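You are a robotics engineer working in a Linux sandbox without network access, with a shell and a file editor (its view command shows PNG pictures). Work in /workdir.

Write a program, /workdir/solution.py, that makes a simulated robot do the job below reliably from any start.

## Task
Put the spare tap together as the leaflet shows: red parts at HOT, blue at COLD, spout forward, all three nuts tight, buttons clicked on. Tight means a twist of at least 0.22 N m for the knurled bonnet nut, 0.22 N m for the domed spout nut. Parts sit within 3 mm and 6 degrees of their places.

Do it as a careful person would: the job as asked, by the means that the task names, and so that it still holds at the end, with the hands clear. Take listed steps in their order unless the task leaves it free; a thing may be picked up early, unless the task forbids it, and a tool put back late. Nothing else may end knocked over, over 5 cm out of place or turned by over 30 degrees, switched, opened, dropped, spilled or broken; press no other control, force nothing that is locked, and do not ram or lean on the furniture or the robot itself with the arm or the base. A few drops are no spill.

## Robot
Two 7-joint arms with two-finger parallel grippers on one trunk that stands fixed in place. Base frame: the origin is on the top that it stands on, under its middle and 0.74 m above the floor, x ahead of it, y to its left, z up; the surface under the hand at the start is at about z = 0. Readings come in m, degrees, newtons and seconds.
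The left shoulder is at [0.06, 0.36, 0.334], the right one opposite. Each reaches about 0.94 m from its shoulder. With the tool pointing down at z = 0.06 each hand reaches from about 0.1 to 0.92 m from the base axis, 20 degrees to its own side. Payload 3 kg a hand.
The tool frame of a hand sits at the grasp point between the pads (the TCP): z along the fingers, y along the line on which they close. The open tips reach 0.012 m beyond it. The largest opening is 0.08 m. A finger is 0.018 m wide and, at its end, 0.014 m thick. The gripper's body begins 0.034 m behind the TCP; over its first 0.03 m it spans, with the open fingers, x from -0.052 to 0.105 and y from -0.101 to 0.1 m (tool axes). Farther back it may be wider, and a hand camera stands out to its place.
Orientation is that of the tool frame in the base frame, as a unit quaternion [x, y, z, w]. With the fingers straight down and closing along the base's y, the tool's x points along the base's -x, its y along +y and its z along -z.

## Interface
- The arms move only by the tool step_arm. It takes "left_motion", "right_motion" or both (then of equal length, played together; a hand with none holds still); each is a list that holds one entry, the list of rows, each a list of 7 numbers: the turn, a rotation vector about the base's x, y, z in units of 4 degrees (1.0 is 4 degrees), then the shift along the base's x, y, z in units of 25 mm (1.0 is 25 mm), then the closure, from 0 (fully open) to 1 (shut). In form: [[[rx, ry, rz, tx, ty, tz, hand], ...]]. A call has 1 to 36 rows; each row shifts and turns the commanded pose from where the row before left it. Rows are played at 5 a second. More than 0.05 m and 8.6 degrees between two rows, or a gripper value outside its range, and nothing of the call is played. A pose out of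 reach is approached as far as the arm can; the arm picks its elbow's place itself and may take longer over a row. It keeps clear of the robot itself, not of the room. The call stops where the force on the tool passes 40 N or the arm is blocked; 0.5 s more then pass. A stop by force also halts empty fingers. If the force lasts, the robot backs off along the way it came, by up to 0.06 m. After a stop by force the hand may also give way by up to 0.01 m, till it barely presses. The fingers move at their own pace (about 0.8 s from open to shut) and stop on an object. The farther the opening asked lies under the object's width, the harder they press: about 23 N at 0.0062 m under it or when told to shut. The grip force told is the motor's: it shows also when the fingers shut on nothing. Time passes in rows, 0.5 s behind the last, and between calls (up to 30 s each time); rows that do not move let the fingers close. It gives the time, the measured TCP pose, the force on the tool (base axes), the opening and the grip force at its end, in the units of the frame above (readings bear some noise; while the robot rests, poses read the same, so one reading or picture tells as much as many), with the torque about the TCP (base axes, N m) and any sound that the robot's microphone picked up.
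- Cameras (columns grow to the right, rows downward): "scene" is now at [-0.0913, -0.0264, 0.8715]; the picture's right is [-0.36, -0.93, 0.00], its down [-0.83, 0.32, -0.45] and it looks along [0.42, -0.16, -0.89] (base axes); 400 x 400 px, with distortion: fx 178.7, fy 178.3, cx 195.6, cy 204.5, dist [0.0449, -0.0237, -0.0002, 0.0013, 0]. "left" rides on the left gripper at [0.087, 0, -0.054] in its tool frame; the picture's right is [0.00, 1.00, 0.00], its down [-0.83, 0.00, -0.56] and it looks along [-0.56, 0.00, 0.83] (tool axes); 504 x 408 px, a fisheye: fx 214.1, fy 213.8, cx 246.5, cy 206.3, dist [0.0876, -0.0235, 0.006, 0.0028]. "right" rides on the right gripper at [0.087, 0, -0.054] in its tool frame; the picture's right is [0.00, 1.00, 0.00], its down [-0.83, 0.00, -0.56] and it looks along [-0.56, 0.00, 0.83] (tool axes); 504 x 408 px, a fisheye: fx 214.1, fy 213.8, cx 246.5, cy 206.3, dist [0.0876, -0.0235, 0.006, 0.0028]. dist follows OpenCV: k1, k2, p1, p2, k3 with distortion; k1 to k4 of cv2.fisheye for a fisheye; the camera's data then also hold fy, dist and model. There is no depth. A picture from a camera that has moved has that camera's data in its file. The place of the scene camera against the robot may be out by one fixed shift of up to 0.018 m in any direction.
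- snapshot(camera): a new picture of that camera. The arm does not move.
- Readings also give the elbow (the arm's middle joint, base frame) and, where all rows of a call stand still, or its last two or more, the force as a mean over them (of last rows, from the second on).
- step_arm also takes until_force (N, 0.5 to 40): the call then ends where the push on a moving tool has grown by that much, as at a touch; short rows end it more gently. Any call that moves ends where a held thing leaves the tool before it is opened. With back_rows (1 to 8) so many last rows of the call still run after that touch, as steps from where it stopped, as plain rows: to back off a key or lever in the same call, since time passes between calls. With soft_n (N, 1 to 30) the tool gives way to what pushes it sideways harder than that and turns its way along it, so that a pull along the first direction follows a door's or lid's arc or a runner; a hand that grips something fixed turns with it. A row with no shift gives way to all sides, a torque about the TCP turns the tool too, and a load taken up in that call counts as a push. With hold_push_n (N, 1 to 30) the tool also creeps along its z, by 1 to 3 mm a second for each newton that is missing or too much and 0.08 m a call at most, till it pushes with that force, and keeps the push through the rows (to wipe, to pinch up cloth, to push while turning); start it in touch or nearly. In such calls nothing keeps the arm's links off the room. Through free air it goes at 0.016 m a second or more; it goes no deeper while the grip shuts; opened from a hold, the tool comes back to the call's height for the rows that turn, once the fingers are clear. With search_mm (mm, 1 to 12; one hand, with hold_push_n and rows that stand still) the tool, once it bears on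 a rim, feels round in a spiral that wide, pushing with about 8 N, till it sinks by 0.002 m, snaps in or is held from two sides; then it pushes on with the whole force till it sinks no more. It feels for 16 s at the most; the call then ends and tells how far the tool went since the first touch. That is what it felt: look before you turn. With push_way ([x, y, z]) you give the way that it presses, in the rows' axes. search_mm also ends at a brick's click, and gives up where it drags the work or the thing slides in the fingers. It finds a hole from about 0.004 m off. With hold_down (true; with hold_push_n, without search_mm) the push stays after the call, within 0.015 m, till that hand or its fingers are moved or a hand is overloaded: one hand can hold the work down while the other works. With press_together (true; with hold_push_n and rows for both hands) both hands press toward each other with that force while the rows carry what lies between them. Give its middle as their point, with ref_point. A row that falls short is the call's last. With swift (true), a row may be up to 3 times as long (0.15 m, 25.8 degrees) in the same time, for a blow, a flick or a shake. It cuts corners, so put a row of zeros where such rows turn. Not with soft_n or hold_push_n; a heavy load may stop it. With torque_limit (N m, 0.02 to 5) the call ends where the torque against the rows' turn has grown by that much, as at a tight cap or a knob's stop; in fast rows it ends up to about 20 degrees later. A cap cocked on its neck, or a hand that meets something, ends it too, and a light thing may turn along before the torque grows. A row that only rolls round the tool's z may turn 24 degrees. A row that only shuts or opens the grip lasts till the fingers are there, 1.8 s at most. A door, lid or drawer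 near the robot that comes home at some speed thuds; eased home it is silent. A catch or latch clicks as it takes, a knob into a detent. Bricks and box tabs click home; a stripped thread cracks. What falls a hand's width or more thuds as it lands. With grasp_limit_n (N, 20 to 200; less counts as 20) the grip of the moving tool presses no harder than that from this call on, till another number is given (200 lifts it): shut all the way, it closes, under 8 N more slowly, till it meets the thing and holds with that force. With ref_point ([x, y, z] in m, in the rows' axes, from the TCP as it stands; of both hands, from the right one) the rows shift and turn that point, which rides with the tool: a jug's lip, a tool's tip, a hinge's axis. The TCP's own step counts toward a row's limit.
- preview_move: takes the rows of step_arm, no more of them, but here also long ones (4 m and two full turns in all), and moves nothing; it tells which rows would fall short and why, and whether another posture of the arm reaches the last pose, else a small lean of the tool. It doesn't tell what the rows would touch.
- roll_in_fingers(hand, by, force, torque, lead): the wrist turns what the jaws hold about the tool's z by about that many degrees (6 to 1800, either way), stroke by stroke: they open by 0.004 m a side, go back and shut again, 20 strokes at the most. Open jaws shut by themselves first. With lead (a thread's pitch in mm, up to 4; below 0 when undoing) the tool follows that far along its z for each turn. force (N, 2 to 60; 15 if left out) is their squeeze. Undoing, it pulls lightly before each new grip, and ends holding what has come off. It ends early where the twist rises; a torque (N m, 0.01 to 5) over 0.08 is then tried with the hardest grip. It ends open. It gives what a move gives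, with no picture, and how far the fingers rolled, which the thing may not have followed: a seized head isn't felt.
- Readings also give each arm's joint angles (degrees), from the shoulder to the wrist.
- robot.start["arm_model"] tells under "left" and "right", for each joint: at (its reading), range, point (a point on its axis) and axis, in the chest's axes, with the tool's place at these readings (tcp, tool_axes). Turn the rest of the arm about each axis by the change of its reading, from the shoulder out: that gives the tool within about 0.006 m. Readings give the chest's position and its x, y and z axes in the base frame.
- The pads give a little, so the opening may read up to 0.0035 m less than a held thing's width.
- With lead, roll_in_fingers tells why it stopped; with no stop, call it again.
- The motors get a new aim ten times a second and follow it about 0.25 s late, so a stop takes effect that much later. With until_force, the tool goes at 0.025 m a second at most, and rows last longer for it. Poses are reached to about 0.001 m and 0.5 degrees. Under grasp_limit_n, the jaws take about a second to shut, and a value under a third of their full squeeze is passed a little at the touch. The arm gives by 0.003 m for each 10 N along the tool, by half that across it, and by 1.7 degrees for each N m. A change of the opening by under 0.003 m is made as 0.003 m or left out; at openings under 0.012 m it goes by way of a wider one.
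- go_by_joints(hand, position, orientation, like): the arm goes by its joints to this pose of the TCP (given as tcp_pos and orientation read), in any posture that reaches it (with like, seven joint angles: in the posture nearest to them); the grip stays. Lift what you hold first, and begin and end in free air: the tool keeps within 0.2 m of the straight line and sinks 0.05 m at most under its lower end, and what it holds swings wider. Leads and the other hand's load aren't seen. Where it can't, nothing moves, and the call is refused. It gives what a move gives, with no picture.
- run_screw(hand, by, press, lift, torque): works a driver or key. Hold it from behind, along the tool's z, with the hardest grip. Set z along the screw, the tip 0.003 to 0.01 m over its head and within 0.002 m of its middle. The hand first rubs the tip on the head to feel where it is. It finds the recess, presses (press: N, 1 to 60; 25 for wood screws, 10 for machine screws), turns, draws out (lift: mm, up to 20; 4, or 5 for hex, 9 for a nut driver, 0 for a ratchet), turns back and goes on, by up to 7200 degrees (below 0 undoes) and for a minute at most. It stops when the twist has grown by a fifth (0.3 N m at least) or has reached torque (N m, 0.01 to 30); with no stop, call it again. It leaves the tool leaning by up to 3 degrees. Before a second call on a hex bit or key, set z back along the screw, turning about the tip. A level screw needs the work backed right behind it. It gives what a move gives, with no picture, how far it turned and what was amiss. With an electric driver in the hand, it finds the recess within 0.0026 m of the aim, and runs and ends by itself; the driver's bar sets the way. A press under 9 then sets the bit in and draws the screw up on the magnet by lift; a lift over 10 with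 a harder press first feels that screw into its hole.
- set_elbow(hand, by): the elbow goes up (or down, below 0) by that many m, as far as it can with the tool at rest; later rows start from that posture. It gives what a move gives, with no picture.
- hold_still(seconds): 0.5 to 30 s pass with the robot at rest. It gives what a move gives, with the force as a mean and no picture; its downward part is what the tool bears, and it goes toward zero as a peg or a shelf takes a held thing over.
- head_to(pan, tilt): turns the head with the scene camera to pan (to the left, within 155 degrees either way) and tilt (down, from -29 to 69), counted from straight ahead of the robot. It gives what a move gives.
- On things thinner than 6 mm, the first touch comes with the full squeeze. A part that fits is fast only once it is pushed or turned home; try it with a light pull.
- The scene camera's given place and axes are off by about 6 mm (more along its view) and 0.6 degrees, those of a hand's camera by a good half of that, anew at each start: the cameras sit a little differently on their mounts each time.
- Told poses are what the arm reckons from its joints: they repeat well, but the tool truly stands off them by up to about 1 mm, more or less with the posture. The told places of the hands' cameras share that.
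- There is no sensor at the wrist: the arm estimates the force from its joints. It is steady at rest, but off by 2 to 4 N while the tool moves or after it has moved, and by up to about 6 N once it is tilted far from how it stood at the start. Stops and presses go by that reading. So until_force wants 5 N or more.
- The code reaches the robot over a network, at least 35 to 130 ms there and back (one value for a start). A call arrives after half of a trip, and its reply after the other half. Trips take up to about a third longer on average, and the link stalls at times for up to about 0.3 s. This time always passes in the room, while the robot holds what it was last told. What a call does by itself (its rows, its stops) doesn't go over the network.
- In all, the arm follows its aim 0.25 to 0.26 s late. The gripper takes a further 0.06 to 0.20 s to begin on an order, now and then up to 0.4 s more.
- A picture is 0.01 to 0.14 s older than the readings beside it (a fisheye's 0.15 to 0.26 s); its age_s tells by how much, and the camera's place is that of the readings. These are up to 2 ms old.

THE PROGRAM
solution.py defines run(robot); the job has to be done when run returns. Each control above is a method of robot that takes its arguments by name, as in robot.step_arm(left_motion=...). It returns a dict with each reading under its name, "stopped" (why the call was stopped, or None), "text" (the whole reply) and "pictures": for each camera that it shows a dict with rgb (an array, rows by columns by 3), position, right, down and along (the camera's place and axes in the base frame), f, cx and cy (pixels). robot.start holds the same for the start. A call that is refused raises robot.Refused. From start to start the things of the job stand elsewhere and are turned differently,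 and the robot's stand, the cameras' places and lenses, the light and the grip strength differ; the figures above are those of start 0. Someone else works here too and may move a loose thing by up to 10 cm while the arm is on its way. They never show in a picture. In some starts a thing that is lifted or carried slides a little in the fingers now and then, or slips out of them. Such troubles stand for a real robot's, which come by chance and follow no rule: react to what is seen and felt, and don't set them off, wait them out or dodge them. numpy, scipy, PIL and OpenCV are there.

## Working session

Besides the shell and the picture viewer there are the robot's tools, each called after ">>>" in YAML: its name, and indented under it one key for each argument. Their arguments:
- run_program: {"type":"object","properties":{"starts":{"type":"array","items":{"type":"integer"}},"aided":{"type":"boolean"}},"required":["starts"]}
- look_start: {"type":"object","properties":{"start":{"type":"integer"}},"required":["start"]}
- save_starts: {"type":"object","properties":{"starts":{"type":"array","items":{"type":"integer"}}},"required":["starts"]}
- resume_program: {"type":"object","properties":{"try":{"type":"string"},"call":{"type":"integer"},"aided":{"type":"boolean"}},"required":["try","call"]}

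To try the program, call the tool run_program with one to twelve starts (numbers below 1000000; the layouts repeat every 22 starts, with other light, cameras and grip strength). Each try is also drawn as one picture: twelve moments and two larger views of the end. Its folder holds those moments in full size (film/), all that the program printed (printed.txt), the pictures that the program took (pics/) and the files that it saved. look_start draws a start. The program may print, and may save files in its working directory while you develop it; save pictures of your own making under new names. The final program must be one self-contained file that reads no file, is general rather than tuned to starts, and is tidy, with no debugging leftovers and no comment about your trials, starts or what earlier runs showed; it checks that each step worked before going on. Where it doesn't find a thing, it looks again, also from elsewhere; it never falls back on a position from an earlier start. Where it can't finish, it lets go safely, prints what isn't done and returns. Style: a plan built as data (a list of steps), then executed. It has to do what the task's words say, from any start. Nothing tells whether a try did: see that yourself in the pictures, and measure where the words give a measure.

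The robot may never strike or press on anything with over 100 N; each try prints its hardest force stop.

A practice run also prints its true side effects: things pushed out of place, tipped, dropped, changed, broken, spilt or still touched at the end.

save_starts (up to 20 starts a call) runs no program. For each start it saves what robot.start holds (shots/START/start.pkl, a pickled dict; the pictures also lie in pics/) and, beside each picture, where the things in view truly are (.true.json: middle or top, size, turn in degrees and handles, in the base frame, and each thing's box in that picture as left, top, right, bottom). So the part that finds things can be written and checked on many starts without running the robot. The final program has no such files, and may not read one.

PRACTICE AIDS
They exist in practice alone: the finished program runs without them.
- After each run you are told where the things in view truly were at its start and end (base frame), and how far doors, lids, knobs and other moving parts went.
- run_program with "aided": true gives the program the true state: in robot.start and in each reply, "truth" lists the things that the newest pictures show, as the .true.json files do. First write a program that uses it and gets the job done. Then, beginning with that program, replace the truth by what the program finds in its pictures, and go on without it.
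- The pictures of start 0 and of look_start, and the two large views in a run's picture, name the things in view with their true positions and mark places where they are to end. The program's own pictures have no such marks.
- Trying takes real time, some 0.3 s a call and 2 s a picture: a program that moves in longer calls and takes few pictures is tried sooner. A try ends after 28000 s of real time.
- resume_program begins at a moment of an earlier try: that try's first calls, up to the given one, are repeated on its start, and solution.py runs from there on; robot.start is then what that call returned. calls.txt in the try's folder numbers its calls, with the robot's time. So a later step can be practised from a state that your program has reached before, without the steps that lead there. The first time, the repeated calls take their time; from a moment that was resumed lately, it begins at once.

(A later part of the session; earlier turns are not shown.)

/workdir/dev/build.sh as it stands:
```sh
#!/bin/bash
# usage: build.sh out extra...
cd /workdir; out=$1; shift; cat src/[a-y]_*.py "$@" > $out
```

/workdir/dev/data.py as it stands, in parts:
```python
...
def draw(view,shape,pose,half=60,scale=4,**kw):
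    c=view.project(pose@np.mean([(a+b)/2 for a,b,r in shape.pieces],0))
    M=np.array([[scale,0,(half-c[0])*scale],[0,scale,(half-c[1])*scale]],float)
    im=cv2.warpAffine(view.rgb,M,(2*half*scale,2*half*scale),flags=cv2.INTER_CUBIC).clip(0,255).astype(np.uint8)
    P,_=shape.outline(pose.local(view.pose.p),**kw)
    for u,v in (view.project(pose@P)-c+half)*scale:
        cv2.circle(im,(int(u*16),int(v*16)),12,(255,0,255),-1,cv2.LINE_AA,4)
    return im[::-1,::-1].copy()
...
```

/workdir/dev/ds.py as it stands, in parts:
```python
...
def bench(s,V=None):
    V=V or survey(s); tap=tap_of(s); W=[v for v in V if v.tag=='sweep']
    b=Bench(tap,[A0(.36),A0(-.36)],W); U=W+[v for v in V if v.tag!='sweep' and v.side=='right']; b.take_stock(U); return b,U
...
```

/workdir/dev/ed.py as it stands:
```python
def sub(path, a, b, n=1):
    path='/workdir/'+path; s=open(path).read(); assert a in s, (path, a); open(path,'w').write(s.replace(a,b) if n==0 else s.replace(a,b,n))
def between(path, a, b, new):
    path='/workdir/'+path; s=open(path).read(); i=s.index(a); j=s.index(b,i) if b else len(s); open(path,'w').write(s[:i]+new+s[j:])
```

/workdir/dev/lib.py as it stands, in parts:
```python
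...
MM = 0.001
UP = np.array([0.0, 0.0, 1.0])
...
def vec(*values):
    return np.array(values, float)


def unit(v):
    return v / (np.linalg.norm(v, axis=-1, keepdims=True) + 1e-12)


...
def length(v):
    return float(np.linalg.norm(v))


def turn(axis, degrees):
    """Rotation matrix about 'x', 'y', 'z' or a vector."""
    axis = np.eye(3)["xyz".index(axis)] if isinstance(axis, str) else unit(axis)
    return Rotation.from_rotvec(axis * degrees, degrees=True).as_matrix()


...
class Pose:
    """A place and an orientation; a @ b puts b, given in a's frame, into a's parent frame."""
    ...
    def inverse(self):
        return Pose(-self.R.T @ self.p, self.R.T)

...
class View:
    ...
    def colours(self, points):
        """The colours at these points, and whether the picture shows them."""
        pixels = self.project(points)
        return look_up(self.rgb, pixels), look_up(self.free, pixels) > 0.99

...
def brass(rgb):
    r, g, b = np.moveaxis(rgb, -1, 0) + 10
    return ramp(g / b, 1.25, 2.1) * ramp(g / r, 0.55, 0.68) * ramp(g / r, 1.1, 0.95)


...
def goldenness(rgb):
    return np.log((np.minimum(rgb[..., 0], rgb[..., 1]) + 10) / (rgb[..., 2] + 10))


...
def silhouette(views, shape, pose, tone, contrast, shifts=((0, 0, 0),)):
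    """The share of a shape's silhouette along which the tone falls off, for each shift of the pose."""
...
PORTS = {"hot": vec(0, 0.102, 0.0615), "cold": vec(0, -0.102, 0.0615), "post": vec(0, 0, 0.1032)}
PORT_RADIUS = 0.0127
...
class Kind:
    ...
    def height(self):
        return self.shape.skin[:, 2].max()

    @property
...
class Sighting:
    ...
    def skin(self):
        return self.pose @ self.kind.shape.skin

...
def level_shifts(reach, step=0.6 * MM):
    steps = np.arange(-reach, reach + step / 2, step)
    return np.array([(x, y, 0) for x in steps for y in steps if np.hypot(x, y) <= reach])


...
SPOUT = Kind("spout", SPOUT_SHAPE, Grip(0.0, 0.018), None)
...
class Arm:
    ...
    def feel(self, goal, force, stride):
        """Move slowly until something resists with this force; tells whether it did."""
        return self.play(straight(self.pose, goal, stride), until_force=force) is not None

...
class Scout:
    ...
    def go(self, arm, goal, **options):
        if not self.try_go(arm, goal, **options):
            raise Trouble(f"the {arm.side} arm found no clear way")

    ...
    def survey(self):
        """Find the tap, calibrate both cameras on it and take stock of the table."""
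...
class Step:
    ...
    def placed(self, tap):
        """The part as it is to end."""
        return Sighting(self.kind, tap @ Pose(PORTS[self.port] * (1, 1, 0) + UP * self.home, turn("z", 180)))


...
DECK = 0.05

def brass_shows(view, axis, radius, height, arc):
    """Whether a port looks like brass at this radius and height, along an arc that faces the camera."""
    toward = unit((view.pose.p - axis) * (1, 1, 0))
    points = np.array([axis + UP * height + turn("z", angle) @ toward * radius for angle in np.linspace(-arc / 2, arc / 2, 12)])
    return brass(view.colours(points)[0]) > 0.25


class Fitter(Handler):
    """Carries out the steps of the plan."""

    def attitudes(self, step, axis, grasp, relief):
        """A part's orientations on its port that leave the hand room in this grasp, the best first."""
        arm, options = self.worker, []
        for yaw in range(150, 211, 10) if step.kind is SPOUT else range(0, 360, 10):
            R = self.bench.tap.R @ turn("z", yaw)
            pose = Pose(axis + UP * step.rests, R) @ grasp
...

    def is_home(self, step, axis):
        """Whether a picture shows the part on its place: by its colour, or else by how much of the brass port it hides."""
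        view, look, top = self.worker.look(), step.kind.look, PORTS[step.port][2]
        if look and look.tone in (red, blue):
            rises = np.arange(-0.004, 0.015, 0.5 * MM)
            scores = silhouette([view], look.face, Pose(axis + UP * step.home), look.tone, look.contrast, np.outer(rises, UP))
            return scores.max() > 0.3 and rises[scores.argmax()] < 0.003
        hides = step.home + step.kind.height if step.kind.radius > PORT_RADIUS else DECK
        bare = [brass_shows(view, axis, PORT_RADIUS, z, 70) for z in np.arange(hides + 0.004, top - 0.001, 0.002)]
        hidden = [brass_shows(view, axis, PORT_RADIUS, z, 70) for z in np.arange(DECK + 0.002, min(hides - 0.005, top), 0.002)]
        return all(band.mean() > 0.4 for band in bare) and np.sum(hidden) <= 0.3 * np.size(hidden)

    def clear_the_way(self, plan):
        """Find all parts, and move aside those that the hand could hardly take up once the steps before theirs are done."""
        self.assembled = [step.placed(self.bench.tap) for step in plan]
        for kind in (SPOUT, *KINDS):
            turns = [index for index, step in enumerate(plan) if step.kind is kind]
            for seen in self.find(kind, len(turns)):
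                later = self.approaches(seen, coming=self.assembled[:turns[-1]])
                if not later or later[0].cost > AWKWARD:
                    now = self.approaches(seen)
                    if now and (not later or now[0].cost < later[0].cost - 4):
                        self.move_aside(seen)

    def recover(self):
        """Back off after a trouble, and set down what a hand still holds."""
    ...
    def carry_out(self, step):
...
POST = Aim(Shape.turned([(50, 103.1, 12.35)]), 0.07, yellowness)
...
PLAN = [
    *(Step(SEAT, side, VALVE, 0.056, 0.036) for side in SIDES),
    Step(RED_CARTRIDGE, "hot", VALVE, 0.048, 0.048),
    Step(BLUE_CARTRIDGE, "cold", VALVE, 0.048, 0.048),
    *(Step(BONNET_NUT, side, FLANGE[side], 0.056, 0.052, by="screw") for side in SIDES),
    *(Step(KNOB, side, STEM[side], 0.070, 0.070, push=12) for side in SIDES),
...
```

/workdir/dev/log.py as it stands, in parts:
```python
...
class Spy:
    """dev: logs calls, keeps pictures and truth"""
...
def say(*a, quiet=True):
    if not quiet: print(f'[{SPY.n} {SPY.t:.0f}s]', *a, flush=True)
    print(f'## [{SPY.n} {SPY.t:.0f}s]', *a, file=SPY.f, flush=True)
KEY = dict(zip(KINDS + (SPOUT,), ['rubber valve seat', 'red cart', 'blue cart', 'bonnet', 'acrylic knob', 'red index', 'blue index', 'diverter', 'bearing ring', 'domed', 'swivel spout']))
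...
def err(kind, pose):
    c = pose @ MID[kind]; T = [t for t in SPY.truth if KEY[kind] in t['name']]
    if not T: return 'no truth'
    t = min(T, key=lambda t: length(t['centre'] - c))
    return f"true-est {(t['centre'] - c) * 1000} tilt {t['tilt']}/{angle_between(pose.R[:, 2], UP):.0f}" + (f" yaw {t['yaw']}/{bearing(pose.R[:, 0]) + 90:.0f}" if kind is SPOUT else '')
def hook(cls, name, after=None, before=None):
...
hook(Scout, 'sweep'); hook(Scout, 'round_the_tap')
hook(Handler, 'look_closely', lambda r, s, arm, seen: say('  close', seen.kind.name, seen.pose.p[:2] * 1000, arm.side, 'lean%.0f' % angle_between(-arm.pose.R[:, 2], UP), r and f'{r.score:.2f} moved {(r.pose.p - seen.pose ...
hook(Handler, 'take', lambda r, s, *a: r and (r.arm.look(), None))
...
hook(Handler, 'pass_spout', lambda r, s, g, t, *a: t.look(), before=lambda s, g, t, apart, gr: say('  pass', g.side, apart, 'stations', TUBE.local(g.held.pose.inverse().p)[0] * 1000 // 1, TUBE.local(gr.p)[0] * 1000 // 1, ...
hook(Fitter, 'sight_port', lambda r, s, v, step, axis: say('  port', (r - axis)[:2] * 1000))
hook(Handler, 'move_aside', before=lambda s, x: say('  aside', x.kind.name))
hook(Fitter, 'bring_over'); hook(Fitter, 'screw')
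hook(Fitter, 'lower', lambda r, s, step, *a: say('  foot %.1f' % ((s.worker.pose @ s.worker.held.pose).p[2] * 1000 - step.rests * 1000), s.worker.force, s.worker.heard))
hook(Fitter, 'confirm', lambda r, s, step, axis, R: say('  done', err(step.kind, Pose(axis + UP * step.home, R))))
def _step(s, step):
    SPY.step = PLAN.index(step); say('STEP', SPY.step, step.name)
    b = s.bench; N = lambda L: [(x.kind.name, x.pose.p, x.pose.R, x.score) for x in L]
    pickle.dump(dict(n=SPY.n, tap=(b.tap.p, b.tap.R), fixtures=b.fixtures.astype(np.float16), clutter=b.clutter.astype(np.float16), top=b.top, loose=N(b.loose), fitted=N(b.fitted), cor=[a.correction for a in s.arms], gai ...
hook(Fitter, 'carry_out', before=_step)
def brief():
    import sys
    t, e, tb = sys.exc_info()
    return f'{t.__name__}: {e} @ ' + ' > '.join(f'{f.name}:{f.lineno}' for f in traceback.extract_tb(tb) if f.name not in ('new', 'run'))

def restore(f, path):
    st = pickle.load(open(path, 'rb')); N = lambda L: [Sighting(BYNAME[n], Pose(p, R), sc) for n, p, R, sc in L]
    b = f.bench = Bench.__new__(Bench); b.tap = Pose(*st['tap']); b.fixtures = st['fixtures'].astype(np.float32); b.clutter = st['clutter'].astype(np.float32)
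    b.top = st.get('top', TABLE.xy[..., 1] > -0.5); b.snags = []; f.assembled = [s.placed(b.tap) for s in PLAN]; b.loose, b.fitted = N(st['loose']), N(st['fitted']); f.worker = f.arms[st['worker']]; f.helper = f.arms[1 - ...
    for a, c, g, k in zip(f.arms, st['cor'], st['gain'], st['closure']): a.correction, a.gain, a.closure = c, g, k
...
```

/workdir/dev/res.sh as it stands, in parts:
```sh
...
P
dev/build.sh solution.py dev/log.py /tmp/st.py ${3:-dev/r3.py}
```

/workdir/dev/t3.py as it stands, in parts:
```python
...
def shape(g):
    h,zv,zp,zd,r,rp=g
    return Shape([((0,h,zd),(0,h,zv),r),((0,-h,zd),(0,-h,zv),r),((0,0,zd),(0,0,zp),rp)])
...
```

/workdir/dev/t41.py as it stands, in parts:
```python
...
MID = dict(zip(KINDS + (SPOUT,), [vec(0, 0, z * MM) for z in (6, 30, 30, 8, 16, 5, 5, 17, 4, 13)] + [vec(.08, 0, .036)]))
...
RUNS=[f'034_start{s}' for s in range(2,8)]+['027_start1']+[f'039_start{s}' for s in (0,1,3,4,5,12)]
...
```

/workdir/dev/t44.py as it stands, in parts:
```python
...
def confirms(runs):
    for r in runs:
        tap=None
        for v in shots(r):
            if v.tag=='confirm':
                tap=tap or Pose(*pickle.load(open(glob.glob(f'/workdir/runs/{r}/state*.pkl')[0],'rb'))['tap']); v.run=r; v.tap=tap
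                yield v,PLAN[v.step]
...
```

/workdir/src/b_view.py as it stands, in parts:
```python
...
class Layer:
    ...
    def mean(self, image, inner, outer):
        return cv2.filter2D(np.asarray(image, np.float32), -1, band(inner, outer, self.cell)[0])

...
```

```bash
cd /workdir; cat dev/r2.py dev/fake.py dev/t41.py dev/t44.py dev/ed.py; cat dev/cam.py | head -30
```

```text
def nut_truth(arm, key):
    arm.look(); T = [t for t in SPY.truth if key in t['name']]
    return [(t['yaw'], round(t['centre'][2] * 1000, 1)) for t in T if length(vec(*t['centre'][:2]) - arm.pose.p[:2]) < .02]
def _screw(self, step, axis):
    arm, grip = self.worker, step.kind.grip; key = KEY[step.kind]
    low = step.home + grip.height + 0.013
    def stroke(to_twist, height, stride, **options):
        start, angle = arm.pose, to_twist - arm.twist(arm.pose)
        count = max(1, int(np.ceil(abs(angle) / stride)))
        shift = vec(*axis[:2], height) - start.p
        st = arm.play([Pose(start.p + shift * k / count, turn("z", angle * k / count) @ start.R) for k in range(1, count + 1)], **options)
        return st, round(arm.twist(start) - arm.twist(arm.pose))
    def take_hold(height, at=135):
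        arm.set_opening(grip.width + PLAY); stroke(at, height, 22); self.close_on(arm, arm.held, arm.width)
    for k in range(6):
        lead = (arm.twist(arm.pose) + 135) / 360 * THREAD_PITCH
        y0 = nut_truth(arm, key)
        st, a = stroke(-135, arm.pose.p[2] - lead, 15, give=4, torque_limit=0.55)
        say('  stroke', bool(st), a, y0, nut_truth(arm, key))
        take_hold(low + THREAD_PITCH * 0.75)
    for closed in (0, 1):
        out = []
        for tl in (.15, .2, .25, .3, .35, .4, .45, .5, .6, .7):
            arm.set_opening(grip.width + PLAY); stroke(60, low, 22)
            if closed: self.close_on(arm, arm.held, arm.width)
            st, a = stroke(0, low, 4, give=4, torque_limit=tl); out.append(a)
        say('  ladder', closed, out, nut_truth(arm, key))
Fitter.screw = _screw
def run(robot):
    global SPY
    SPY = Spy(robot); f = Fitter(SPY)
    try:
        f.survey(); f.assembled = [s.placed(f.bench.tap) for s in PLAN]
        for step in PLAN[10:]:
            for k in range(2):
                try:
                    f.carry_out(step); break
                except Trouble:
                    say(SPY.step, brief(), quiet=False); f.recover()
        f.go(f.worker, f.worker.parking); say('finished', quiet=False)
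    except Exception:
        say(SPY.step, brief(), quiet=False)
from data import *
import lib
class Fake:
    def __init__(s,start):
        s.start=start; s.st=dict(start); s.n=0; s.rows=0
    def set_elbow(s,**k): return dict(s.st,text='')
    def preview_move(s,**k): return {'text':''}
    def step_arm(s,**k):
        s.n+=1
        for side in('left','right'):
            if side+'_motion' in k:
                p=np.array(s.st[side+'_tcp_pos']); R=Rotation.from_quat(s.st[side+'_orientation'])
                for r in k[side+'_motion'][0]:
                    assert length(r[3:6])*0.025<0.0501 and (length(r[:3])*4<8.6 or length(r[:2])<0.05),r
                    p=p+np.array(r[3:6])*0.025; R=Rotation.from_rotvec(np.array(r[:3])*4,degrees=True)*R; s.rows+=1
                s.st[side+'_tcp_pos']=p; s.st[side+'_orientation']=R.as_quat(); s.st[side+'_opening']=0.08*(1-r[6])
        return dict(s.st,stopped='t' if 'torque_limit' in k else None,text='')
class F(Fitter):
    def look_closely(s,arm,seen):
        P=arm.polar(arm.pose); print(arm.side[0],seen.kind.name.split()[-1],*(seen.pose.p[:2]*1000).round().astype(int),'L%.0f c%.0f'%(length(P[3:5]),s.cost),end=';'); return seen
    def take(s,seen,A): s.cost=A[0].cost; return super().take(seen,A)
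    def look_for(s,k,pose,h=0):
        pass
    def scan(s,p,h=0):
        print(' scan',[s.peek(p,h+120*k) is not None for k in range(3)],end='')
    def sight_held(s,*a): pass
    def sight_port(s,v,st,axis): return axis
    def pass_spout(s,g,t,ap,gr): print(' pass',ap,round(TUBE.local(gr.p)[0]*1000),round(roll_round_tube(gr)),end=''); super().pass_spout(g,t,ap,gr)
    @staticmethod
    def check_grip(a): pass
class V0:
    tool=Pose(np.zeros(3))
    def blank(s,p): pass
Arm.look=lambda s:V0()

import os
def setup(s):
    f=F(Fake(pickle.load(open(f'/workdir/shots/{s%22}/start.pkl','rb')))); f.helper,f.worker=f.arms; f.sweep(); path=f'/workdir/dev/bench{s}.pkl'
    if not os.path.exists(path):
        V,tap,T,C=scene(s); W=[v for v in V if v.tag in('survey','calib')]
        b=Bench(tap,f.arms,W); b.take_stock(W); N=lambda L:[(x.kind.name,x.pose.p,x.pose.R,x.score) for x in L]
        pickle.dump(dict(tap=(tap.p,tap.R),fixtures=b.fixtures.astype(np.float16),clutter=b.clutter.astype(np.float16),loose=N(b.loose)),open(path,'wb'))
    st=pickle.load(open(path,'rb'))
    b=f.bench=Bench.__new__(Bench); b.tap=Pose(*st['tap']); b.fixtures=st['fixtures'].astype(np.float32); b.clutter=st['clutter'].astype(np.float32)
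    b.loose=[Sighting(BYNAME[n],Pose(p,R),sc) for n,p,R,sc in st['loose']]; b.fitted=[]; b.snags=[]; b.top=TABLE.xy[...,1]>-.55
    return f
def picture(f):
    b=f.bench; h=b.relief().grown[0.0]; im=cv2.applyColorMap((np.sqrt(h.clip(0,.15)/.15)*255).astype(np.uint8),cv2.COLORMAP_VIRIDIS)[...,::-1].copy()
    im[(b.clutter>.5)&(h<=0)]=(130,60,60); im=im[::-1,::-1].copy()
    for x in b.loose:
        i,j=TABLE.cells(x.pose.p); cv2.putText(im,x.kind.name.split()[-1][:4]+'%d'%(x.score*10),(im.shape[1]-int(j)-14,im.shape[0]-int(i)-8),0,.36,(255,255,255),1)
    return im[60:]
if __name__=='__main__':
  for s in map(int,sys.argv[1:]):
    f=setup(s); print('START',s,end=': ')
    t0=time.time(); f.clear_the_way(PLAN); print('cleared %.0fs'%(time.time()-t0))
    for st in PLAN:
        try: f.carry_out(st)
        except (Trouble,AttributeError) as e: print('TROUBLE',e,end=''); f.worker.held=f.helper.held=None
        print(end='|')
    print()
from ds import *
MID = dict(zip(KINDS + (SPOUT,), [vec(0, 0, z * MM) for z in (6, 30, 30, 8, 16, 5, 5, 17, 4, 13)] + [vec(.08, 0, .036)]))
def held_views(runs,tags=('bring_over',)):
    for r in runs:
        for v in shots(r):
            if v.held and v.tag in tags and v.held.kind is not SPOUT:
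                k=v.held.kind; P=v.arm@v.held.pose; c=P@MID[k]; T=[t for t in v.truth if KEY[k] in t['name']]
                v.run=r
                if T:
                    t=min(T,key=lambda t:length(t['centre']-c)); v.err=(t['centre']-c)@v.arm.R*1000; v.tilt=t['tilt']
                else: v.err=None; v.tilt=None
                yield v
RUNS=[f'034_start{s}' for s in range(2,8)]+['027_start1']+[f'039_start{s}' for s in (0,1,3,4,5,12)]
if __name__=='__main__':
    tiles={}
    for v in held_views(['034_start2','034_start5','034_start7','039_start3']):
        k=v.held.kind; im=draw(v,k.shape,v.arm@v.held.pose,half=75,scale=1,spacing=3*MM)
        cv2.putText(im,f"{v.run[-1]} s{v.step} t{v.tilt}",(2,12),0,.4,(255,255,0),1); tiles.setdefault(v.run,[]).append(im)
    L=[t for r in tiles.values() for t in r]; L+=[L[0]*0]*(-len(L)%10)
    cv2.imwrite('/tmp/m.png',np.vstack([np.hstack(L[i:i+10]) for i in range(0,len(L),10)])[...,::-1])
from t41 import *
def confirms(runs):
    for r in runs:
        tap=None
        for v in shots(r):
            if v.tag=='confirm':
                tap=tap or Pose(*pickle.load(open(glob.glob(f'/workdir/runs/{r}/state*.pkl')[0],'rb'))['tap']); v.run=r; v.tap=tap
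                yield v,PLAN[v.step]
if __name__=='__main__':
    L=[]
    for v,st in confirms(['027_start1','034_start5','034_start7']):
        s=st.placed(v.tap)
        if st.kind is SPOUT: continue
        im=draw(v,s.kind.shape,s.pose,half=50,scale=2,spacing=4*MM); cv2.putText(im,f"{v.run[-1]} s{v.step}",(2,12),0,.4,(255,255,0),1); L.append(im)
    L=L[:35]; L+=[L[0]*0]*(-len(L)%7); cv2.imwrite('/tmp/m.png',np.vstack([np.hstack(L[i:i+7]) for i in range(0,len(L),7)])[...,::-1])
def sub(path, a, b, n=1):
    path='/workdir/'+path; s=open(path).read(); assert a in s, (path, a); open(path,'w').write(s.replace(a,b) if n==0 else s.replace(a,b,n))
def between(path, a, b, new):
    path='/workdir/'+path; s=open(path).read(); i=s.index(a); j=s.index(b,i) if b else len(s); open(path,'w').write(s[:i]+new+s[j:])
import numpy as np, cv2, json
def basis(c): return np.array([c['right'], c['down'], c['along']], float)
def project(c, P):
    Q = (np.asarray(P, float) - c['position']) @ basis(c).T
    k = c['dist']
    if c['model'] == 'fisheye':
        r = np.hypot(Q[..., 0], Q[..., 1]) + 1e-12
        t = np.arctan2(r, Q[..., 2]); t2 = t * t
        s = t * (1 + t2 * (k[0] + t2 * (k[1] + t2 * (k[2] + t2 * k[3])))) / r
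        x, y = Q[..., 0] * s, Q[..., 1] * s
    else:
        a, b = Q[..., 0] / Q[..., 2], Q[..., 1] / Q[..., 2]; r2 = a * a + b * b
        s = 1 + r2 * (k[0] + r2 * (k[1] + r2 * k[4]))
        x = a * s + 2 * k[2] * a * b + k[3] * (r2 + 2 * a * a); y = b * s + k[2] * (r2 + 2 * b * b) + 2 * k[3] * a * b
    return np.stack([c['cx'] + c['f'] * x, c['cy'] + c['fy'] * y], -1)
def ray(c, uv):
    uv = np.asarray(uv, float); k = c['dist']
    x, y = (uv[..., 0] - c['cx']) / c['f'], (uv[..., 1] - c['cy']) / c['fy']
    d = np.hypot(x, y) + 1e-12; t = d.copy()
    for _ in range(12):
        t2 = t * t; t = d / (1 + t2 * (k[0] + t2 * (k[1] + t2 * (k[2] + t2 * k[3]))))
    return np.stack([np.sin(t) * x / d, np.sin(t) * y / d, np.cos(t)], -1) @ basis(c)
def hit(c, uv, z):
    d = ray(c, uv); return c['position'] + d * ((z - c['position'][2]) / d[..., 2])[..., None]
def tri(cs, uvs):
    A = np.zeros((3, 3)); b = np.zeros(3)
    for c, uv in zip(cs, uvs):
        d = ray(c, uv); M = np.eye(3) - np.outer(d, d); A += M; b += M @ c['position']
    return np.linalg.solve(A, b)
def sample(c, P, interp=cv2.INTER_CUBIC):
```

```bash
cd /workdir/dev; export OMP_NUM_THREADS=1 OPENBLAS_NUM_THREADS=1; cat > t46.py <<'E'
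from t44 import *
class W:
    def look(s): return s.v
class FF(Fitter):
    def __init__(s): s.worker=W()
f=FF(); runs=sys.argv[1:] or RUNS
out={}
for v,st in confirms(runs):
    f.worker.v=v; axis=v.tap@(PORTS[st.port]*(1,1,0))
    T=[t for t in v.truth if KEY[st.kind] in t['name'] and length(vec(*t['centre'][:2])-(st.placed(v.tap).pose@MID[st.kind])[:2])<.02]
    dz=T and round(1000*min((t['centre'][2]-st.home-MID[st.kind][2] for t in T),key=abs))
    out.setdefault(v.run,[]).append(f"{v.step}:{'ok' if f.is_home(st,axis) else 'NO'}({dz})")
for r in out: print(r,*out[r])
E
python t46.py
```

```text
034_start2 0:ok(0) 1:ok(0) 2:ok(0) 3:ok(0) 4:ok(2) 5:ok(0) 6:ok(0) 8:ok(0) 9:ok(0) 10:NO(0) 11:ok(0) 12:NO(-3)
034_start3 0:ok(0) 2:ok(0) 3:ok(0) 4:ok(0) 5:ok(1) 6:ok(0) 7:ok(0) 8:ok(0) 9:ok(0) 10:NO(0) 11:ok(0) 12:NO(-16)
034_start4 0:ok(0) 1:ok(0) 2:ok(0) 3:ok(0) 4:ok(0) 5:ok(0) 6:ok(0) 7:ok(0) 8:ok(0) 9:ok(0) 10:ok(0) 11:ok(0) 13:NO(-30) 14:NO(0)
034_start5 0:ok(0) 1:ok(0) 2:ok(0) 3:ok(0) 4:ok(1) 5:ok(4) 6:ok(0) 7:ok(2) 8:ok(0) 9:ok(2) 10:ok(0) 11:NO(0) 12:NO(-3) 13:ok(1) 14:ok(3)
034_start6 0:ok(0) 2:ok(0) 3:ok(0) 4:ok(2) 5:ok(0) 6:ok(0)
034_start7 0:ok(0) 1:ok(0) 2:NO(0) 3:ok(0) 4:ok(0) 5:ok(1) 6:ok(0) 7:ok(0) 8:ok(0) 9:ok(0) 10:ok(0) 11:ok(0) 13:NO(-30) 14:NO(0)
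027_start1 12:NO(-3) 13:ok(1) 14:ok(0)
039_start0 10:ok(0) 11:ok(0) 12:NO(-3) 13:ok(1) 14:ok(0)
039_start1 10:ok(0) 11:ok(0) 12:NO(-3) 13:ok(1) 14:ok(0)
039_start3 10:ok(0) 11:ok(0) 12:NO(-3) 14:ok(0)
039_start4 10:ok(0) 11:ok(0) 12:NO(-3) 14:ok(0)
039_start5 10:ok(0) 11:NO(0) 13:NO(-30) 14:NO(0)
039_start12 10:ok(0) 11:ok(0) 13:NO(-30) 14:NO(0)
```

```bash
cd /workdir/dev; export OMP_NUM_THREADS=1 OPENBLAS_NUM_THREADS=1; cat > t47.py <<'E'
from t44 import *
want={('034_start2',10),('034_start3',10),('034_start5',11),('039_start5',11),('034_start7',2),('039_start0',12),('039_start0',11),('039_start0',10),('039_start0',13),('039_start0',14)}
L=[]
for v,st in confirms(sorted({r for r,_ in want})):
    if (v.run,v.step) not in want: continue
    axis=v.tap@(PORTS[st.port]*(1,1,0))
    im=draw(v,POST.shape if st.port=='post' else st.kind.shape,Pose(axis+UP*(0 if st.port=='post' else st.home)),half=40,scale=3,spacing=6*MM); cv2.putText(im,f"{v.run} s{v.step}",(2,12),0,.4,(255,255,0),1); L.append(im)
    if st.port=='post': print(v.run,v.step,''.join('%d'%min(9,brass_shows(v,axis,PORT_RADIUS,z,70).mean()*10) for z in np.arange(.052,.103,.002)))
L+=[L[0]*0]*(-len(L)%5); cv2.imwrite('/tmp/m.png',np.vstack([np.hstack(L[i:i+5]) for i in range(0,len(L),5)])[...,::-1])
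E
python t47.py
```

```text
034_start2 10 00000000000000000000079999
034_start3 10 00000000000000000003999999
034_start5 11 00000000001225544559999999
039_start0 10 99999999999999999999999999
039_start0 11 00059999999999999999999999
039_start0 12 00000000000000000779999999
039_start0 13 00000000000000000000000999
039_start0 14 00000000000000000000000000
039_start5 11 00000005677888999999999999
```

View /tmp/m.png

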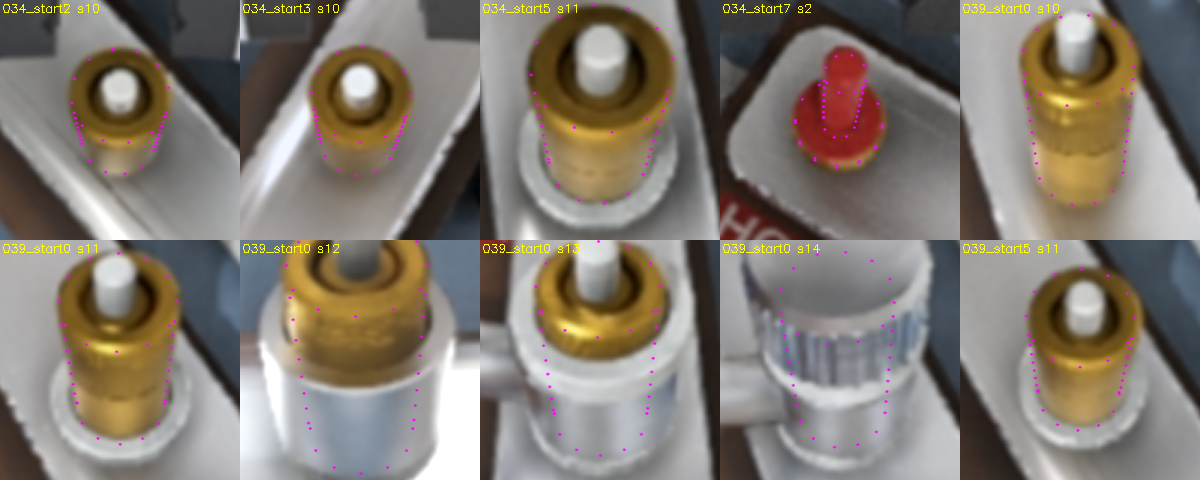

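```bash
cd /workdir; export OMP_NUM_THREADS=1 OPENBLAS_NUM_THREADS=1; PYTHONPATH=dev python - <<'E'
from ed import *
between('src/k_fit.py','def brass_shows','class Fitter','''def port_colours(view, axis, low, high):
    """The colours on the side of a brass port that faces the camera, in level arcs between two heights."""
    toward = unit((view.pose.p - axis) * (1, 1, 0))
    arc = np.array([turn("z", angle) @ toward * PORT_RADIUS for angle in range(-35, 36, 7)])
    return view.colours(axis + arc + np.multiply.outer(np.arange(low, high, 0.002), UP)[:, None])[0]


''')
between('src/k_fit.py','    def is_home','    def clear_the_way','''    def is_home(self, step, axis):
        """Whether a picture shows the part on its place: by its colour, or else by how much of the brass port it hides."""
        view, look, top = self.worker.look(), step.kind.look, PORTS[step.port][2]
        if look and look.tone in (red, blue):
            return silhouette([view], look.face, Pose(axis + UP * step.home), look.tone, look.contrast, level_shifts(0.003)).max() > 0.3
        hides = step.home + step.kind.height
        bare = goldenness(port_colours(view, axis, hides + 0.005, top - 0.001)) > 0.08
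        hidden = brass(port_colours(view, axis, DECK + 0.002, min(hides - 0.005, top))) < 0.25
        return step.kind.radius < PORT_RADIUS or (all(bare.mean(1) > 0.4) and hidden.sum() >= 0.7 * hidden.size)

''')
sub('dev/log.py',"lambda r, s, arm, seen: say('  close'","lambda r, s, arm, seen, relief: say('  close'")
sub('dev/log.py',"lambda r, s, v, step, axis: say('  port'","lambda r, v, aim, axis: say('  port'")
sub('dev/log.py',"hook(Fitter, 'bring_over')","hook(Fitter, 'come_over')")
sub('dev/log.py',"hook(Fitter, 'confirm', lambda r, s, step, axis, R: say('  done', err(step.kind, Pose(axis + UP * step.home, R))))","hook(Fitter, 'is_home', lambda r, s, step, axis: say('  done' if r else '  NOTHOME', err(step.kind, Pose(axis + UP * step.home, step.placed(s.bench.tap).pose.R))))")
sub('dev/log.py',"top=b.top, loose","top=b.top, shown=b.shown.astype(np.float16), inspected=b.inspected, loose")
sub('dev/log.py',"b.snags = [];","b.snags = []; b.shown = st['shown'].astype(np.float32); b.inspected = st['inspected'];")
sub('dev/t44.py',"v.tag=='confirm'","v.tag in('confirm','is_home')")
sub('dev/t41.py',"tags=('bring_over',)","tags=('bring_over','come_over')")
E
cat > dev/r2.py <<'E'

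_lower = Fitter.lower
def lower(self, step, axis, R):
    if step.kind is not SPOUT: return _lower(self, step, axis, R)
    arm = self.worker; SPY.tag = 'spout'
    for h in (.109, .097, .080, .062):
        arm.feel(Pose(axis + UP * h, R) @ arm.held.pose.inverse(), 6, 2 * MM); arm.look()
Fitter.lower = lower
def run(robot):
    global SPY
    SPY = Spy(robot); f = Fitter(SPY)
    try:
        f.survey(); f.assembled = [s.placed(f.bench.tap) for s in PLAN]
        for step in PLAN[10:13]:
            for k in range(2):
                try:
                    f.carry_out(step); break
                except Trouble:
                    say(SPY.step, brief(), quiet=False); f.recover()
        f.go(f.worker, f.worker.parking); say('finished', quiet=False)
    except Exception:
        say(SPY.step, brief(), quiet=False)
E
dev/build.sh dev/lib.py; dev/build.sh solution.py dev/log.py dev/r2.py; cd dev; python t46.py | tr ' ' '\n' | grep -v "ok(" | tr '\n' ' '
```

```text
034_start2 12:NO(-3) 034_start3 12:NO(-16) 034_start4 13:NO(-30) 14:NO(0) 034_start5 12:NO(-3) 034_start6 034_start7 13:NO(-30) 14:NO(0) 027_start1 12:NO(-3) 039_start0 12:NO(-3) 039_start1 12:NO(-3) 039_start3 12:NO(-3) 039_start4 12:NO(-3) 039_start5 13:NO(-30) 14:NO(0) 039_start12 13:NO(-30) 14:NO(0) 
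```

```bash
cd /workdir; export OMP_NUM_THREADS=1 OPENBLAS_NUM_THREADS=1; PYTHONPATH=dev python - <<'E'
from ed import *
sub('src/d_parts.py','''        return self.shape.skin[:, 2].max()
''','''        """At the axis that it stands or turns on."""
        return self.shape.skin[np.linalg.norm(self.shape.skin[:, :2], axis=1) < 0.02, 2].max()
''')
E
dev/build.sh dev/lib.py; dev/build.sh solution.py dev/log.py dev/r2.py; cd dev; python t46.py | tr ' ' '\n' | grep -v "ok(" | tr '\n' ' '
```

```text
034_start2 034_start3 12:NO(-16) 034_start4 13:NO(-30) 14:NO(0) 034_start5 034_start6 034_start7 13:NO(-30) 14:NO(0) 027_start1 12:NO(-3) 039_start0 039_start1 039_start3 039_start4 039_start5 13:NO(-30) 14:NO(0) 039_start12 13:NO(-30) 14:NO(0) 
```

>>> run_program:
  starts: [0,2,5,7,11,14]
  aided: true

```text
start 0: the program ran to its end; ended at 347 s after 242 calls; force stops 0; side effects: none; picture: runs/040_start0/film.png
truly, at the start (base frame, m): rubber valve seat middle [0.482, -0.047, 0.006], turned -71.0 degrees; red cartridge middle [0.293, 0.118, 0.03], turned 88.0 degrees; acrylic knob middle [0.337, -0.109, 0.016], turned 72.0 degrees; rubber valve seat middle [0.202, -0.261, 0.006], turned -80.0 degrees; blue cartridge middle [0.215, -0.056, 0.03], turned -138.0 degrees; acrylic knob middle [0.472, 0.009, 0.016], turned -86.0 degrees; spray diverter middle [0.31, 0.028, 0.017], turned 42.0 degrees; nylon bearing ring middle [0.333, -0.32, 0.004], turned -1.0 degrees; nylon bearing ring middle [0.274, -0.253, 0.004], turned -93.0 degrees; swivel spout middle [0.271, -0.47, 0.026], turned 159.0 degrees; knurled bonnet nut middle [0.137, 0.041, 0.008], turned 160.0 degrees; red index button middle [0.346, -0.222, 0.005], turned -19.0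 degrees; knurled bonnet nut middle [0.39, 0.072, 0.008], turned 140.0 degrees; blue index button middle [0.285, -0.308, 0.005], turned -122.0 degrees; domed spout nut middle [0.508, 0.1, 0.013], turned -67.0 degrees; spout rest middle [0.324, -0.441, 0.023], turned -95.0 degrees
truly, at the end (base frame, m): rubber valve seat middle [0.482, -0.047, 0.006], turned -71.0 degrees; red cartridge middle [0.293, 0.118, 0.03], turned 88.0 degrees; acrylic knob middle [0.337, -0.109, 0.016], turned 72.0 degrees; rubber valve seat middle [0.202, -0.261, 0.006], turned -80.0 degrees; acrylic knob middle [0.472, 0.009, 0.016], turned -86.0 degrees; spray diverter middle [0.44, -0.199, 0.097], turned 12.0 degrees; nylon bearing ring middle [0.44, -0.2, 0.054], turned 34.0 degrees; nylon bearing ring middle [0.274, -0.253, 0.004], turned -93.0 degrees; swivel spout middle [0.359, -0.2, 0.091], turned -90.0 degrees; knurled bonnet nut middle [0.137, 0.041, 0.008], turned 160.0 degrees; red index button middle [0.346, -0.222, 0.005], turned -19.0 degrees; knurled bonnet nut middle [0.39, 0.072, 0.008], turned 140.0 degrees; blue index button middle [0.285, -0.308, 0.005], turned -122.0 degrees; domed spout nut middle [0.508, 0.1, 0.013], turned -67.0 degrees; can opener shell middle [0.31, 0.558, 0.054], turned -90.0 degrees; iron foot weight middle [0.45, 0.55, 0.016], turned 0.0 degrees
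[242 347s] finished

start 2: the program ran to its end; ended at 445 s after 305 calls; force stops 0; side effects: none; picture: runs/040_start2/film.png
truly, at the start (base frame, m): rubber valve seat middle [0.435, 0.089, 0.006], turned 179.0 degrees; red cartridge middle [0.428, 0.002, 0.03], turned 25.0 degrees; acrylic knob middle [0.152, -0.006, 0.016], turned 55.0 degrees; rubber valve seat middle [0.331, 0.191, 0.006], turned 13.0 degrees; blue cartridge middle [0.174, -0.07, 0.03], turned -30.0 degrees; acrylic knob middle [0.608, 0.101, 0.016], turned -24.0 degrees; spray diverter middle [0.255, -0.301, 0.017], turned 78.0 degrees; nylon bearing ring middle [0.324, -0.172, 0.004], turned -116.0 degrees; nylon bearing ring middle [0.171, -0.305, 0.004], turned 154.0 degrees; swivel spout middle [0.276, -0.472, 0.026], turned 175.0 degrees; knurled bonnet nut middle [0.319, 0.134, 0.008], turned -137.0 degrees; red index button middle [0.344, -0.233, 0.005], turned 114.0 degrees; knurled bonnet nut middle [0.328, 0.059, 0.008], turned 29.0 degrees; blue index button middle [0.352, -0.346, 0.005], turned -154.0 degrees; domed spout nut middle [0.446, 0.154, 0.013], turned -159.0 degrees; tap leaflet middle [0.604, -0.191, 0.133], turned -95.0 degrees
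truly, at the end (base frame, m): rubber valve seat middle [0.435, 0.089, 0.006], turned 179.0 degrees; red cartridge middle [0.428, 0.002, 0.03], turned 25.0 degrees; acrylic knob middle [0.152, -0.006, 0.016], turned 55.0 degrees; blue cartridge middle [0.174, -0.07, 0.03], turned -30.0 degrees; acrylic knob middle [0.608, 0.101, 0.016], turned -24.0 degrees; spray diverter middle [0.44, -0.2, 0.097], turned 144.0 degrees; nylon bearing ring middle [0.324, -0.172, 0.004], turned -116.0 degrees; nylon bearing ring middle [0.171, -0.305, 0.004], turned 154.0 degrees; swivel spout middle [0.359, -0.2, 0.11], turned -90.0 degrees; knurled bonnet nut middle [0.319, 0.134, 0.008], turned -137.0 degrees; red index button middle [0.344, -0.233, 0.005], turned 114.0 degrees; knurled bonnet nut middle [0.328, 0.059, 0.008], turned 29.0 degrees; blue index button middle [0.352, -0.346, 0.005], turned -154.0 degrees; domed spout nut middle [0.446, 0.154, 0.013], turned -159.0 degrees; can opener shell middle [0.31, 0.558, 0.054], turned -90.0 degrees; large drive gear middle [0.395, 0.76, 0.009], turned -90.0 degrees
[171 250s] 11 Trouble: no arm finds a way to the bearing ring @ carry_out:1973 > fetch:1781 > take:1578
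[188 250s] 11 Trouble: no arm finds a way to the bearing ring @ carry_out:1973 > fetch:1781 > take:1578
[305 445s] finished

start 5: the program ran to its end; ended at 452 s after 309 calls; force stops 0; side effects: none; picture: runs/040_start5/film.png
truly, at the start (base frame, m): rubber valve seat middle [0.304, 0.069, 0.006], turned 167.0 degrees; red cartridge middle [0.237, 0.111, 0.03], turned 160.0 degrees; acrylic knob middle [0.077, -0.165, 0.016], turned 84.0 degrees; rubber valve seat middle [0.296, -0.01, 0.006], turned 4.0 degrees; blue cartridge middle [0.399, 0.13, 0.03], turned -3.0 degrees; acrylic knob middle [0.288, -0.071, 0.016], turned -149.0 degrees; nylon bearing ring middle [0.156, -0.152, 0.004], turned 76.0 degrees; nylon bearing ring middle [0.198, -0.262, 0.004], turned 11.0 degrees; swivel spout middle [0.256, -0.348, 0.029], turned 179.0 degrees; knurled bonnet nut middle [0.136, 0.112, 0.008], turned 93.0 degrees; red index button middle [0.245, -0.143, 0.005], turned -40.0 degrees; knurled bonnet nut middle [0.343, 0.249, 0.008], turned -145.0 degrees; blue index button middle [0.314, -0.218, 0.005], turned 23.0 degrees; domed spout nut middle [0.368, 0.069, 0.013], turned -62.0 degrees; tap leaflet middle [0.565, -0.152, 0.133], turned -94.0 degrees; can opener leaflet middle [0.579, 0.44, 0.133], turned -90.0 degrees
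truly, at the end (base frame, m): red cartridge middle [0.237, 0.111, 0.03], turned 160.0 degrees; acrylic knob middle [0.077, -0.165, 0.016], turned 84.0 degrees; blue cartridge middle [0.399, 0.13, 0.03], turned -3.0 degrees; acrylic knob middle [0.288, -0.071, 0.016], turned -149.0 degrees; nylon bearing ring middle [0.198, -0.262, 0.004], turned 11.0 degrees; swivel spout middle [0.268, -0.363, 0.025], turned 172.0 degrees; knurled bonnet nut middle [0.136, 0.112, 0.008], turned 93.0 degrees; knurled bonnet nut middle [0.343, 0.249, 0.008], turned -145.0 degrees; blue index button middle [0.314, -0.218, 0.005], turned 23.0 degrees; domed spout nut middle [0.368, 0.069, 0.013], turned -62.0 degrees; iron foot weight middle [0.4, 0.6, 0.016], turned 0.0 degrees; pump leaflet middle [0.579, -0.728, 0.133], turned -90.0 degrees; percolator leaflet middle [0.579, -0.952, 0.523], turned -90.0 degrees
[135 217s] 10 Trouble: the right arm was stopped: stopped in row 5 (right hand): the held thing left the tool; the commanded pose is now the measured one @ carry_out:1973 > fetch:1781 > take:1594 > move:1086 > follow:1081
[218 321s] 11 Trouble: the bearing ring at the post does not go in @ carry_out:1975 > lower:2095 > lower:1906
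[282 406s] 12 Trouble: the left arm was stopped: stopped in row 4 (left hand): the held thing left the tool; the commanded pose is now the measured one @ carry_out:1973 > fetch:1781 > take:1594 > move:1086 > follow:1081
[305 449s] 12 Trouble: no arm finds a way to the spout @ carry_out:1973 > fetch:1781 > take:1578
[309 452s] finished

start 7: the program ran to its end; ended at 282 s after 199 calls; force stops 0; side effects: faucet spout is still touched; picture: runs/040_start7/film.png
truly, at the start (base frame, m): rubber valve seat middle [0.283, 0.109, 0.006], turned 93.0 degrees; red cartridge middle [0.11, -0.142, 0.03], turned 47.0 degrees; acrylic knob middle [0.321, 0.18, 0.016], turned 14.0 degrees; rubber valve seat middle [0.347, -0.151, 0.006], turned 78.0 degrees; blue cartridge middle [0.215, 0.059, 0.03], turned -149.0 degrees; acrylic knob middle [0.322, 0.055, 0.016], turned 109.0 degrees; spray diverter middle [0.34, -0.118, 0.017], turned 91.0 degrees; nylon bearing ring middle [0.244, -0.206, 0.004], turned 109.0 degrees; nylon bearing ring middle [0.312, -0.224, 0.004], turned 94.0 degrees; swivel spout middle [0.253, -0.364, 0.03], turned 48.0 degrees; knurled bonnet nut middle [0.144, 0.095, 0.008], turned -17.0 degrees; red index button middle [0.303, -0.311, 0.005], turned -55.0 degrees; knurled bonnet nut middle [0.447, 0.031, 0.008], turned -125.0 degrees; blue index button middle [0.359, -0.379, 0.005], turned -126.0 degrees; domed spout nut middle [0.458, 0.115, 0.013], turned 27.0 degrees; tap leaflet middle [0.609, -0.153, 0.133], turned -93.0 degrees
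truly, at the end (base frame, m): rubber valve seat middle [0.283, 0.109, 0.006], turned 93.0 degrees; red cartridge middle [0.11, -0.142, 0.03], turned 47.0 degrees; acrylic knob middle [0.321, 0.18, 0.016], turned 14.0 degrees; rubber valve seat middle [0.347, -0.151, 0.006], turned 78.0 degrees; blue cartridge middle [0.215, 0.059, 0.03], turned -149.0 degrees; acrylic knob middle [0.322, 0.055, 0.016], turned 109.0 degrees; spray diverter middle [0.44, -0.2, 0.097], turned 76.0 degrees; nylon bearing ring middle [0.244, -0.206, 0.004], turned 109.0 degrees; nylon bearing ring middle [0.44, -0.2, 0.054], turned 115.0 degrees; swivel spout middle [0.263, -0.365, 0.121], turned 48.0 degrees; knurled bonnet nut middle [0.144, 0.095, 0.008], turned -17.0 degrees; red index button middle [0.303, -0.311, 0.005], turned -55.0 degrees; knurled bonnet nut middle [0.447, 0.031, 0.008], turned -125.0 degrees; blue index button middle [0.359, -0.379, 0.005], turned -126.0 degrees; domed spout nut middle [0.458, 0.115, 0.013], turned 27.0 degrees; spout rest middle [0.317, -0.444, 0.023], turned -90.0 degrees
[198 280s] 12 Trouble: the other hand has no room on the spout @ carry_out:1973 > fetch:1785 > set_aside:1690 > right_the_spout:1662 > hand_over:1651
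[199 282s] 12 Trouble: the other hand has no room on the spout @ recover:1967 > set_aside:1690 > right_the_spout:1662 > hand_over:1651

start 11: the program ran to its end; ended at 505 s after 334 calls; force stops 0; side effects: none; picture: runs/040_start11/film.png
truly, at the start (base frame, m): rubber valve seat middle [0.434, -0.147, 0.006], turned -47.0 degrees; red cartridge middle [0.156, -0.242, 0.03], turned -147.0 degrees; acrylic knob middle [0.342, -0.374, 0.016], turned -34.0 degrees; rubber valve seat middle [0.305, -0.247, 0.006], turned 49.0 degrees; blue cartridge middle [0.132, -0.188, 0.03], turned -69.0 degrees; acrylic knob middle [0.536, -0.096, 0.016], turned 73.0 degrees; spray diverter middle [0.391, -0.225, 0.017], turned 127.0 degrees; nylon bearing ring middle [0.19, -0.463, 0.004], turned -129.0 degrees; nylon bearing ring middle [0.364, -0.512, 0.004], turned -110.0 degrees; swivel spout middle [0.243, -0.549, 0.016], turned 96.0 degrees; knurled bonnet nut middle [0.278, -0.146, 0.008], turned 12.0 degrees; red index button middle [0.271, -0.496, 0.005], turned 12.0 degrees; knurled bonnet nut middle [0.203, -0.081, 0.008], turned -50.0 degrees; blue index button middle [0.296, -0.554, 0.005], turned -151.0 degrees; domed spout nut middle [0.426, 0.013, 0.013], turned -149.0 degrees; tap leaflet middle [0.6, -0.396, 0.133], turned -87.0 degrees
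truly, at the end (base frame, m): rubber valve seat middle [0.434, -0.147, 0.006], turned -47.0 degrees; red cartridge middle [0.156, -0.242, 0.03], turned -147.0 degrees; acrylic knob middle [0.342, -0.374, 0.016], turned -34.0 degrees; rubber valve seat middle [0.305, -0.247, 0.006], turned 49.0 degrees; blue cartridge middle [0.132, -0.188, 0.03], turned -69.0 degrees; acrylic knob middle [0.536, -0.096, 0.016], turned 73.0 degrees; spray diverter middle [0.441, -0.4, 0.097], turned 97.0 degrees; nylon bearing ring middle [0.44, -0.4, 0.054], turned -164.0 degrees; nylon bearing ring middle [0.364, -0.512, 0.004], turned -110.0 degrees; swivel spout middle [0.37, -0.359, 0.108], turned -120.0 degrees; knurled bonnet nut middle [0.278, -0.146, 0.008], turned 12.0 degrees; red index button middle [0.271, -0.496, 0.005], turned 12.0 degrees; knurled bonnet nut middle [0.203, -0.081, 0.008], turned -50.0 degrees; blue index button middle [0.296, -0.554, 0.005], turned -151.0 degrees; domed spout nut middle [0.426, 0.013, 0.013], turned -149.0 degrees; motor rotor middle [0.31, 0.557, 0.046], turned -90.0 degrees
[334 505s] finished

start 14: the program ran to its end; ended at 366 s after 243 calls; force stops 0; side effects: none; picture: runs/040_start14/film.png
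truly, at the start (base frame, m): rubber valve seat middle [0.623, -0.014, 0.006], turned -40.0 degrees; red cartridge middle [0.492, -0.211, 0.03], turned 74.0 degrees; acrylic knob middle [0.06, -0.171, 0.016], turned -80.0 degrees; rubber valve seat middle [0.255, -0.436, 0.006], turned 92.0 degrees; blue cartridge middle [0.329, -0.28, 0.03], turned 168.0 degrees; acrylic knob middle [0.437, -0.082, 0.016], turned -107.0 degrees; spray diverter middle [0.445, 0.024, 0.017], turned 23.0 degrees; nylon bearing ring middle [0.198, -0.342, 0.004], turned 49.0 degrees; nylon bearing ring middle [0.33, -0.201, 0.004], turned -53.0 degrees; swivel spout middle [0.318, -0.575, 0.033], turned -34.0 degrees; knurled bonnet nut middle [0.247, -0.041, 0.008], turned -95.0 degrees; red index button middle [0.351, -0.411, 0.005], turned -176.0 degrees; knurled bonnet nut middle [0.323, -0.026, 0.008], turned -100.0 degrees; blue index button middle [0.263, -0.33, 0.005], turned 152.0 degrees; domed spout nut middle [0.355, -0.123, 0.013], turned -168.0 degrees; spout rest middle [0.371, -0.528, 0.023], turned -87.0 degrees
truly, at the end (base frame, m): rubber valve seat middle [0.623, -0.014, 0.006], turned -40.0 degrees; red cartridge middle [0.492, -0.211, 0.03], turned 74.0 degrees; acrylic knob middle [0.06, -0.171, 0.016], turned -80.0 degrees; rubber valve seat middle [0.255, -0.436, 0.006], turned 92.0 degrees; blue cartridge middle [0.328, -0.28, 0.03], turned 174.0 degrees; acrylic knob middle [0.437, -0.082, 0.016], turned -107.0 degrees; spray diverter middle [0.44, -0.3, 0.097], turned -11.0 degrees; nylon bearing ring middle [0.44, -0.3, 0.054], turned 77.0 degrees; nylon bearing ring middle [0.33, -0.201, 0.004], turned -53.0 degrees; swivel spout middle [0.37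, -0.248, 0.041], turned 132.0 degrees; knurled bonnet nut middle [0.247, -0.041, 0.008], turned -95.0 degrees; red index button middle [0.351, -0.411, 0.005], turned -176.0 degrees; knurled bonnet nut middle [0.323, -0.026, 0.008], turned -100.0 degrees; blue index button middle [0.263, -0.33, 0.005], turned 152.0 degrees; domed spout nut middle [0.355, -0.123, 0.013], turned -168.0 degrees; spout rest middle [0.371, -0.528, 0.023], turned -87.0 degrees
[243 366s] finished
```

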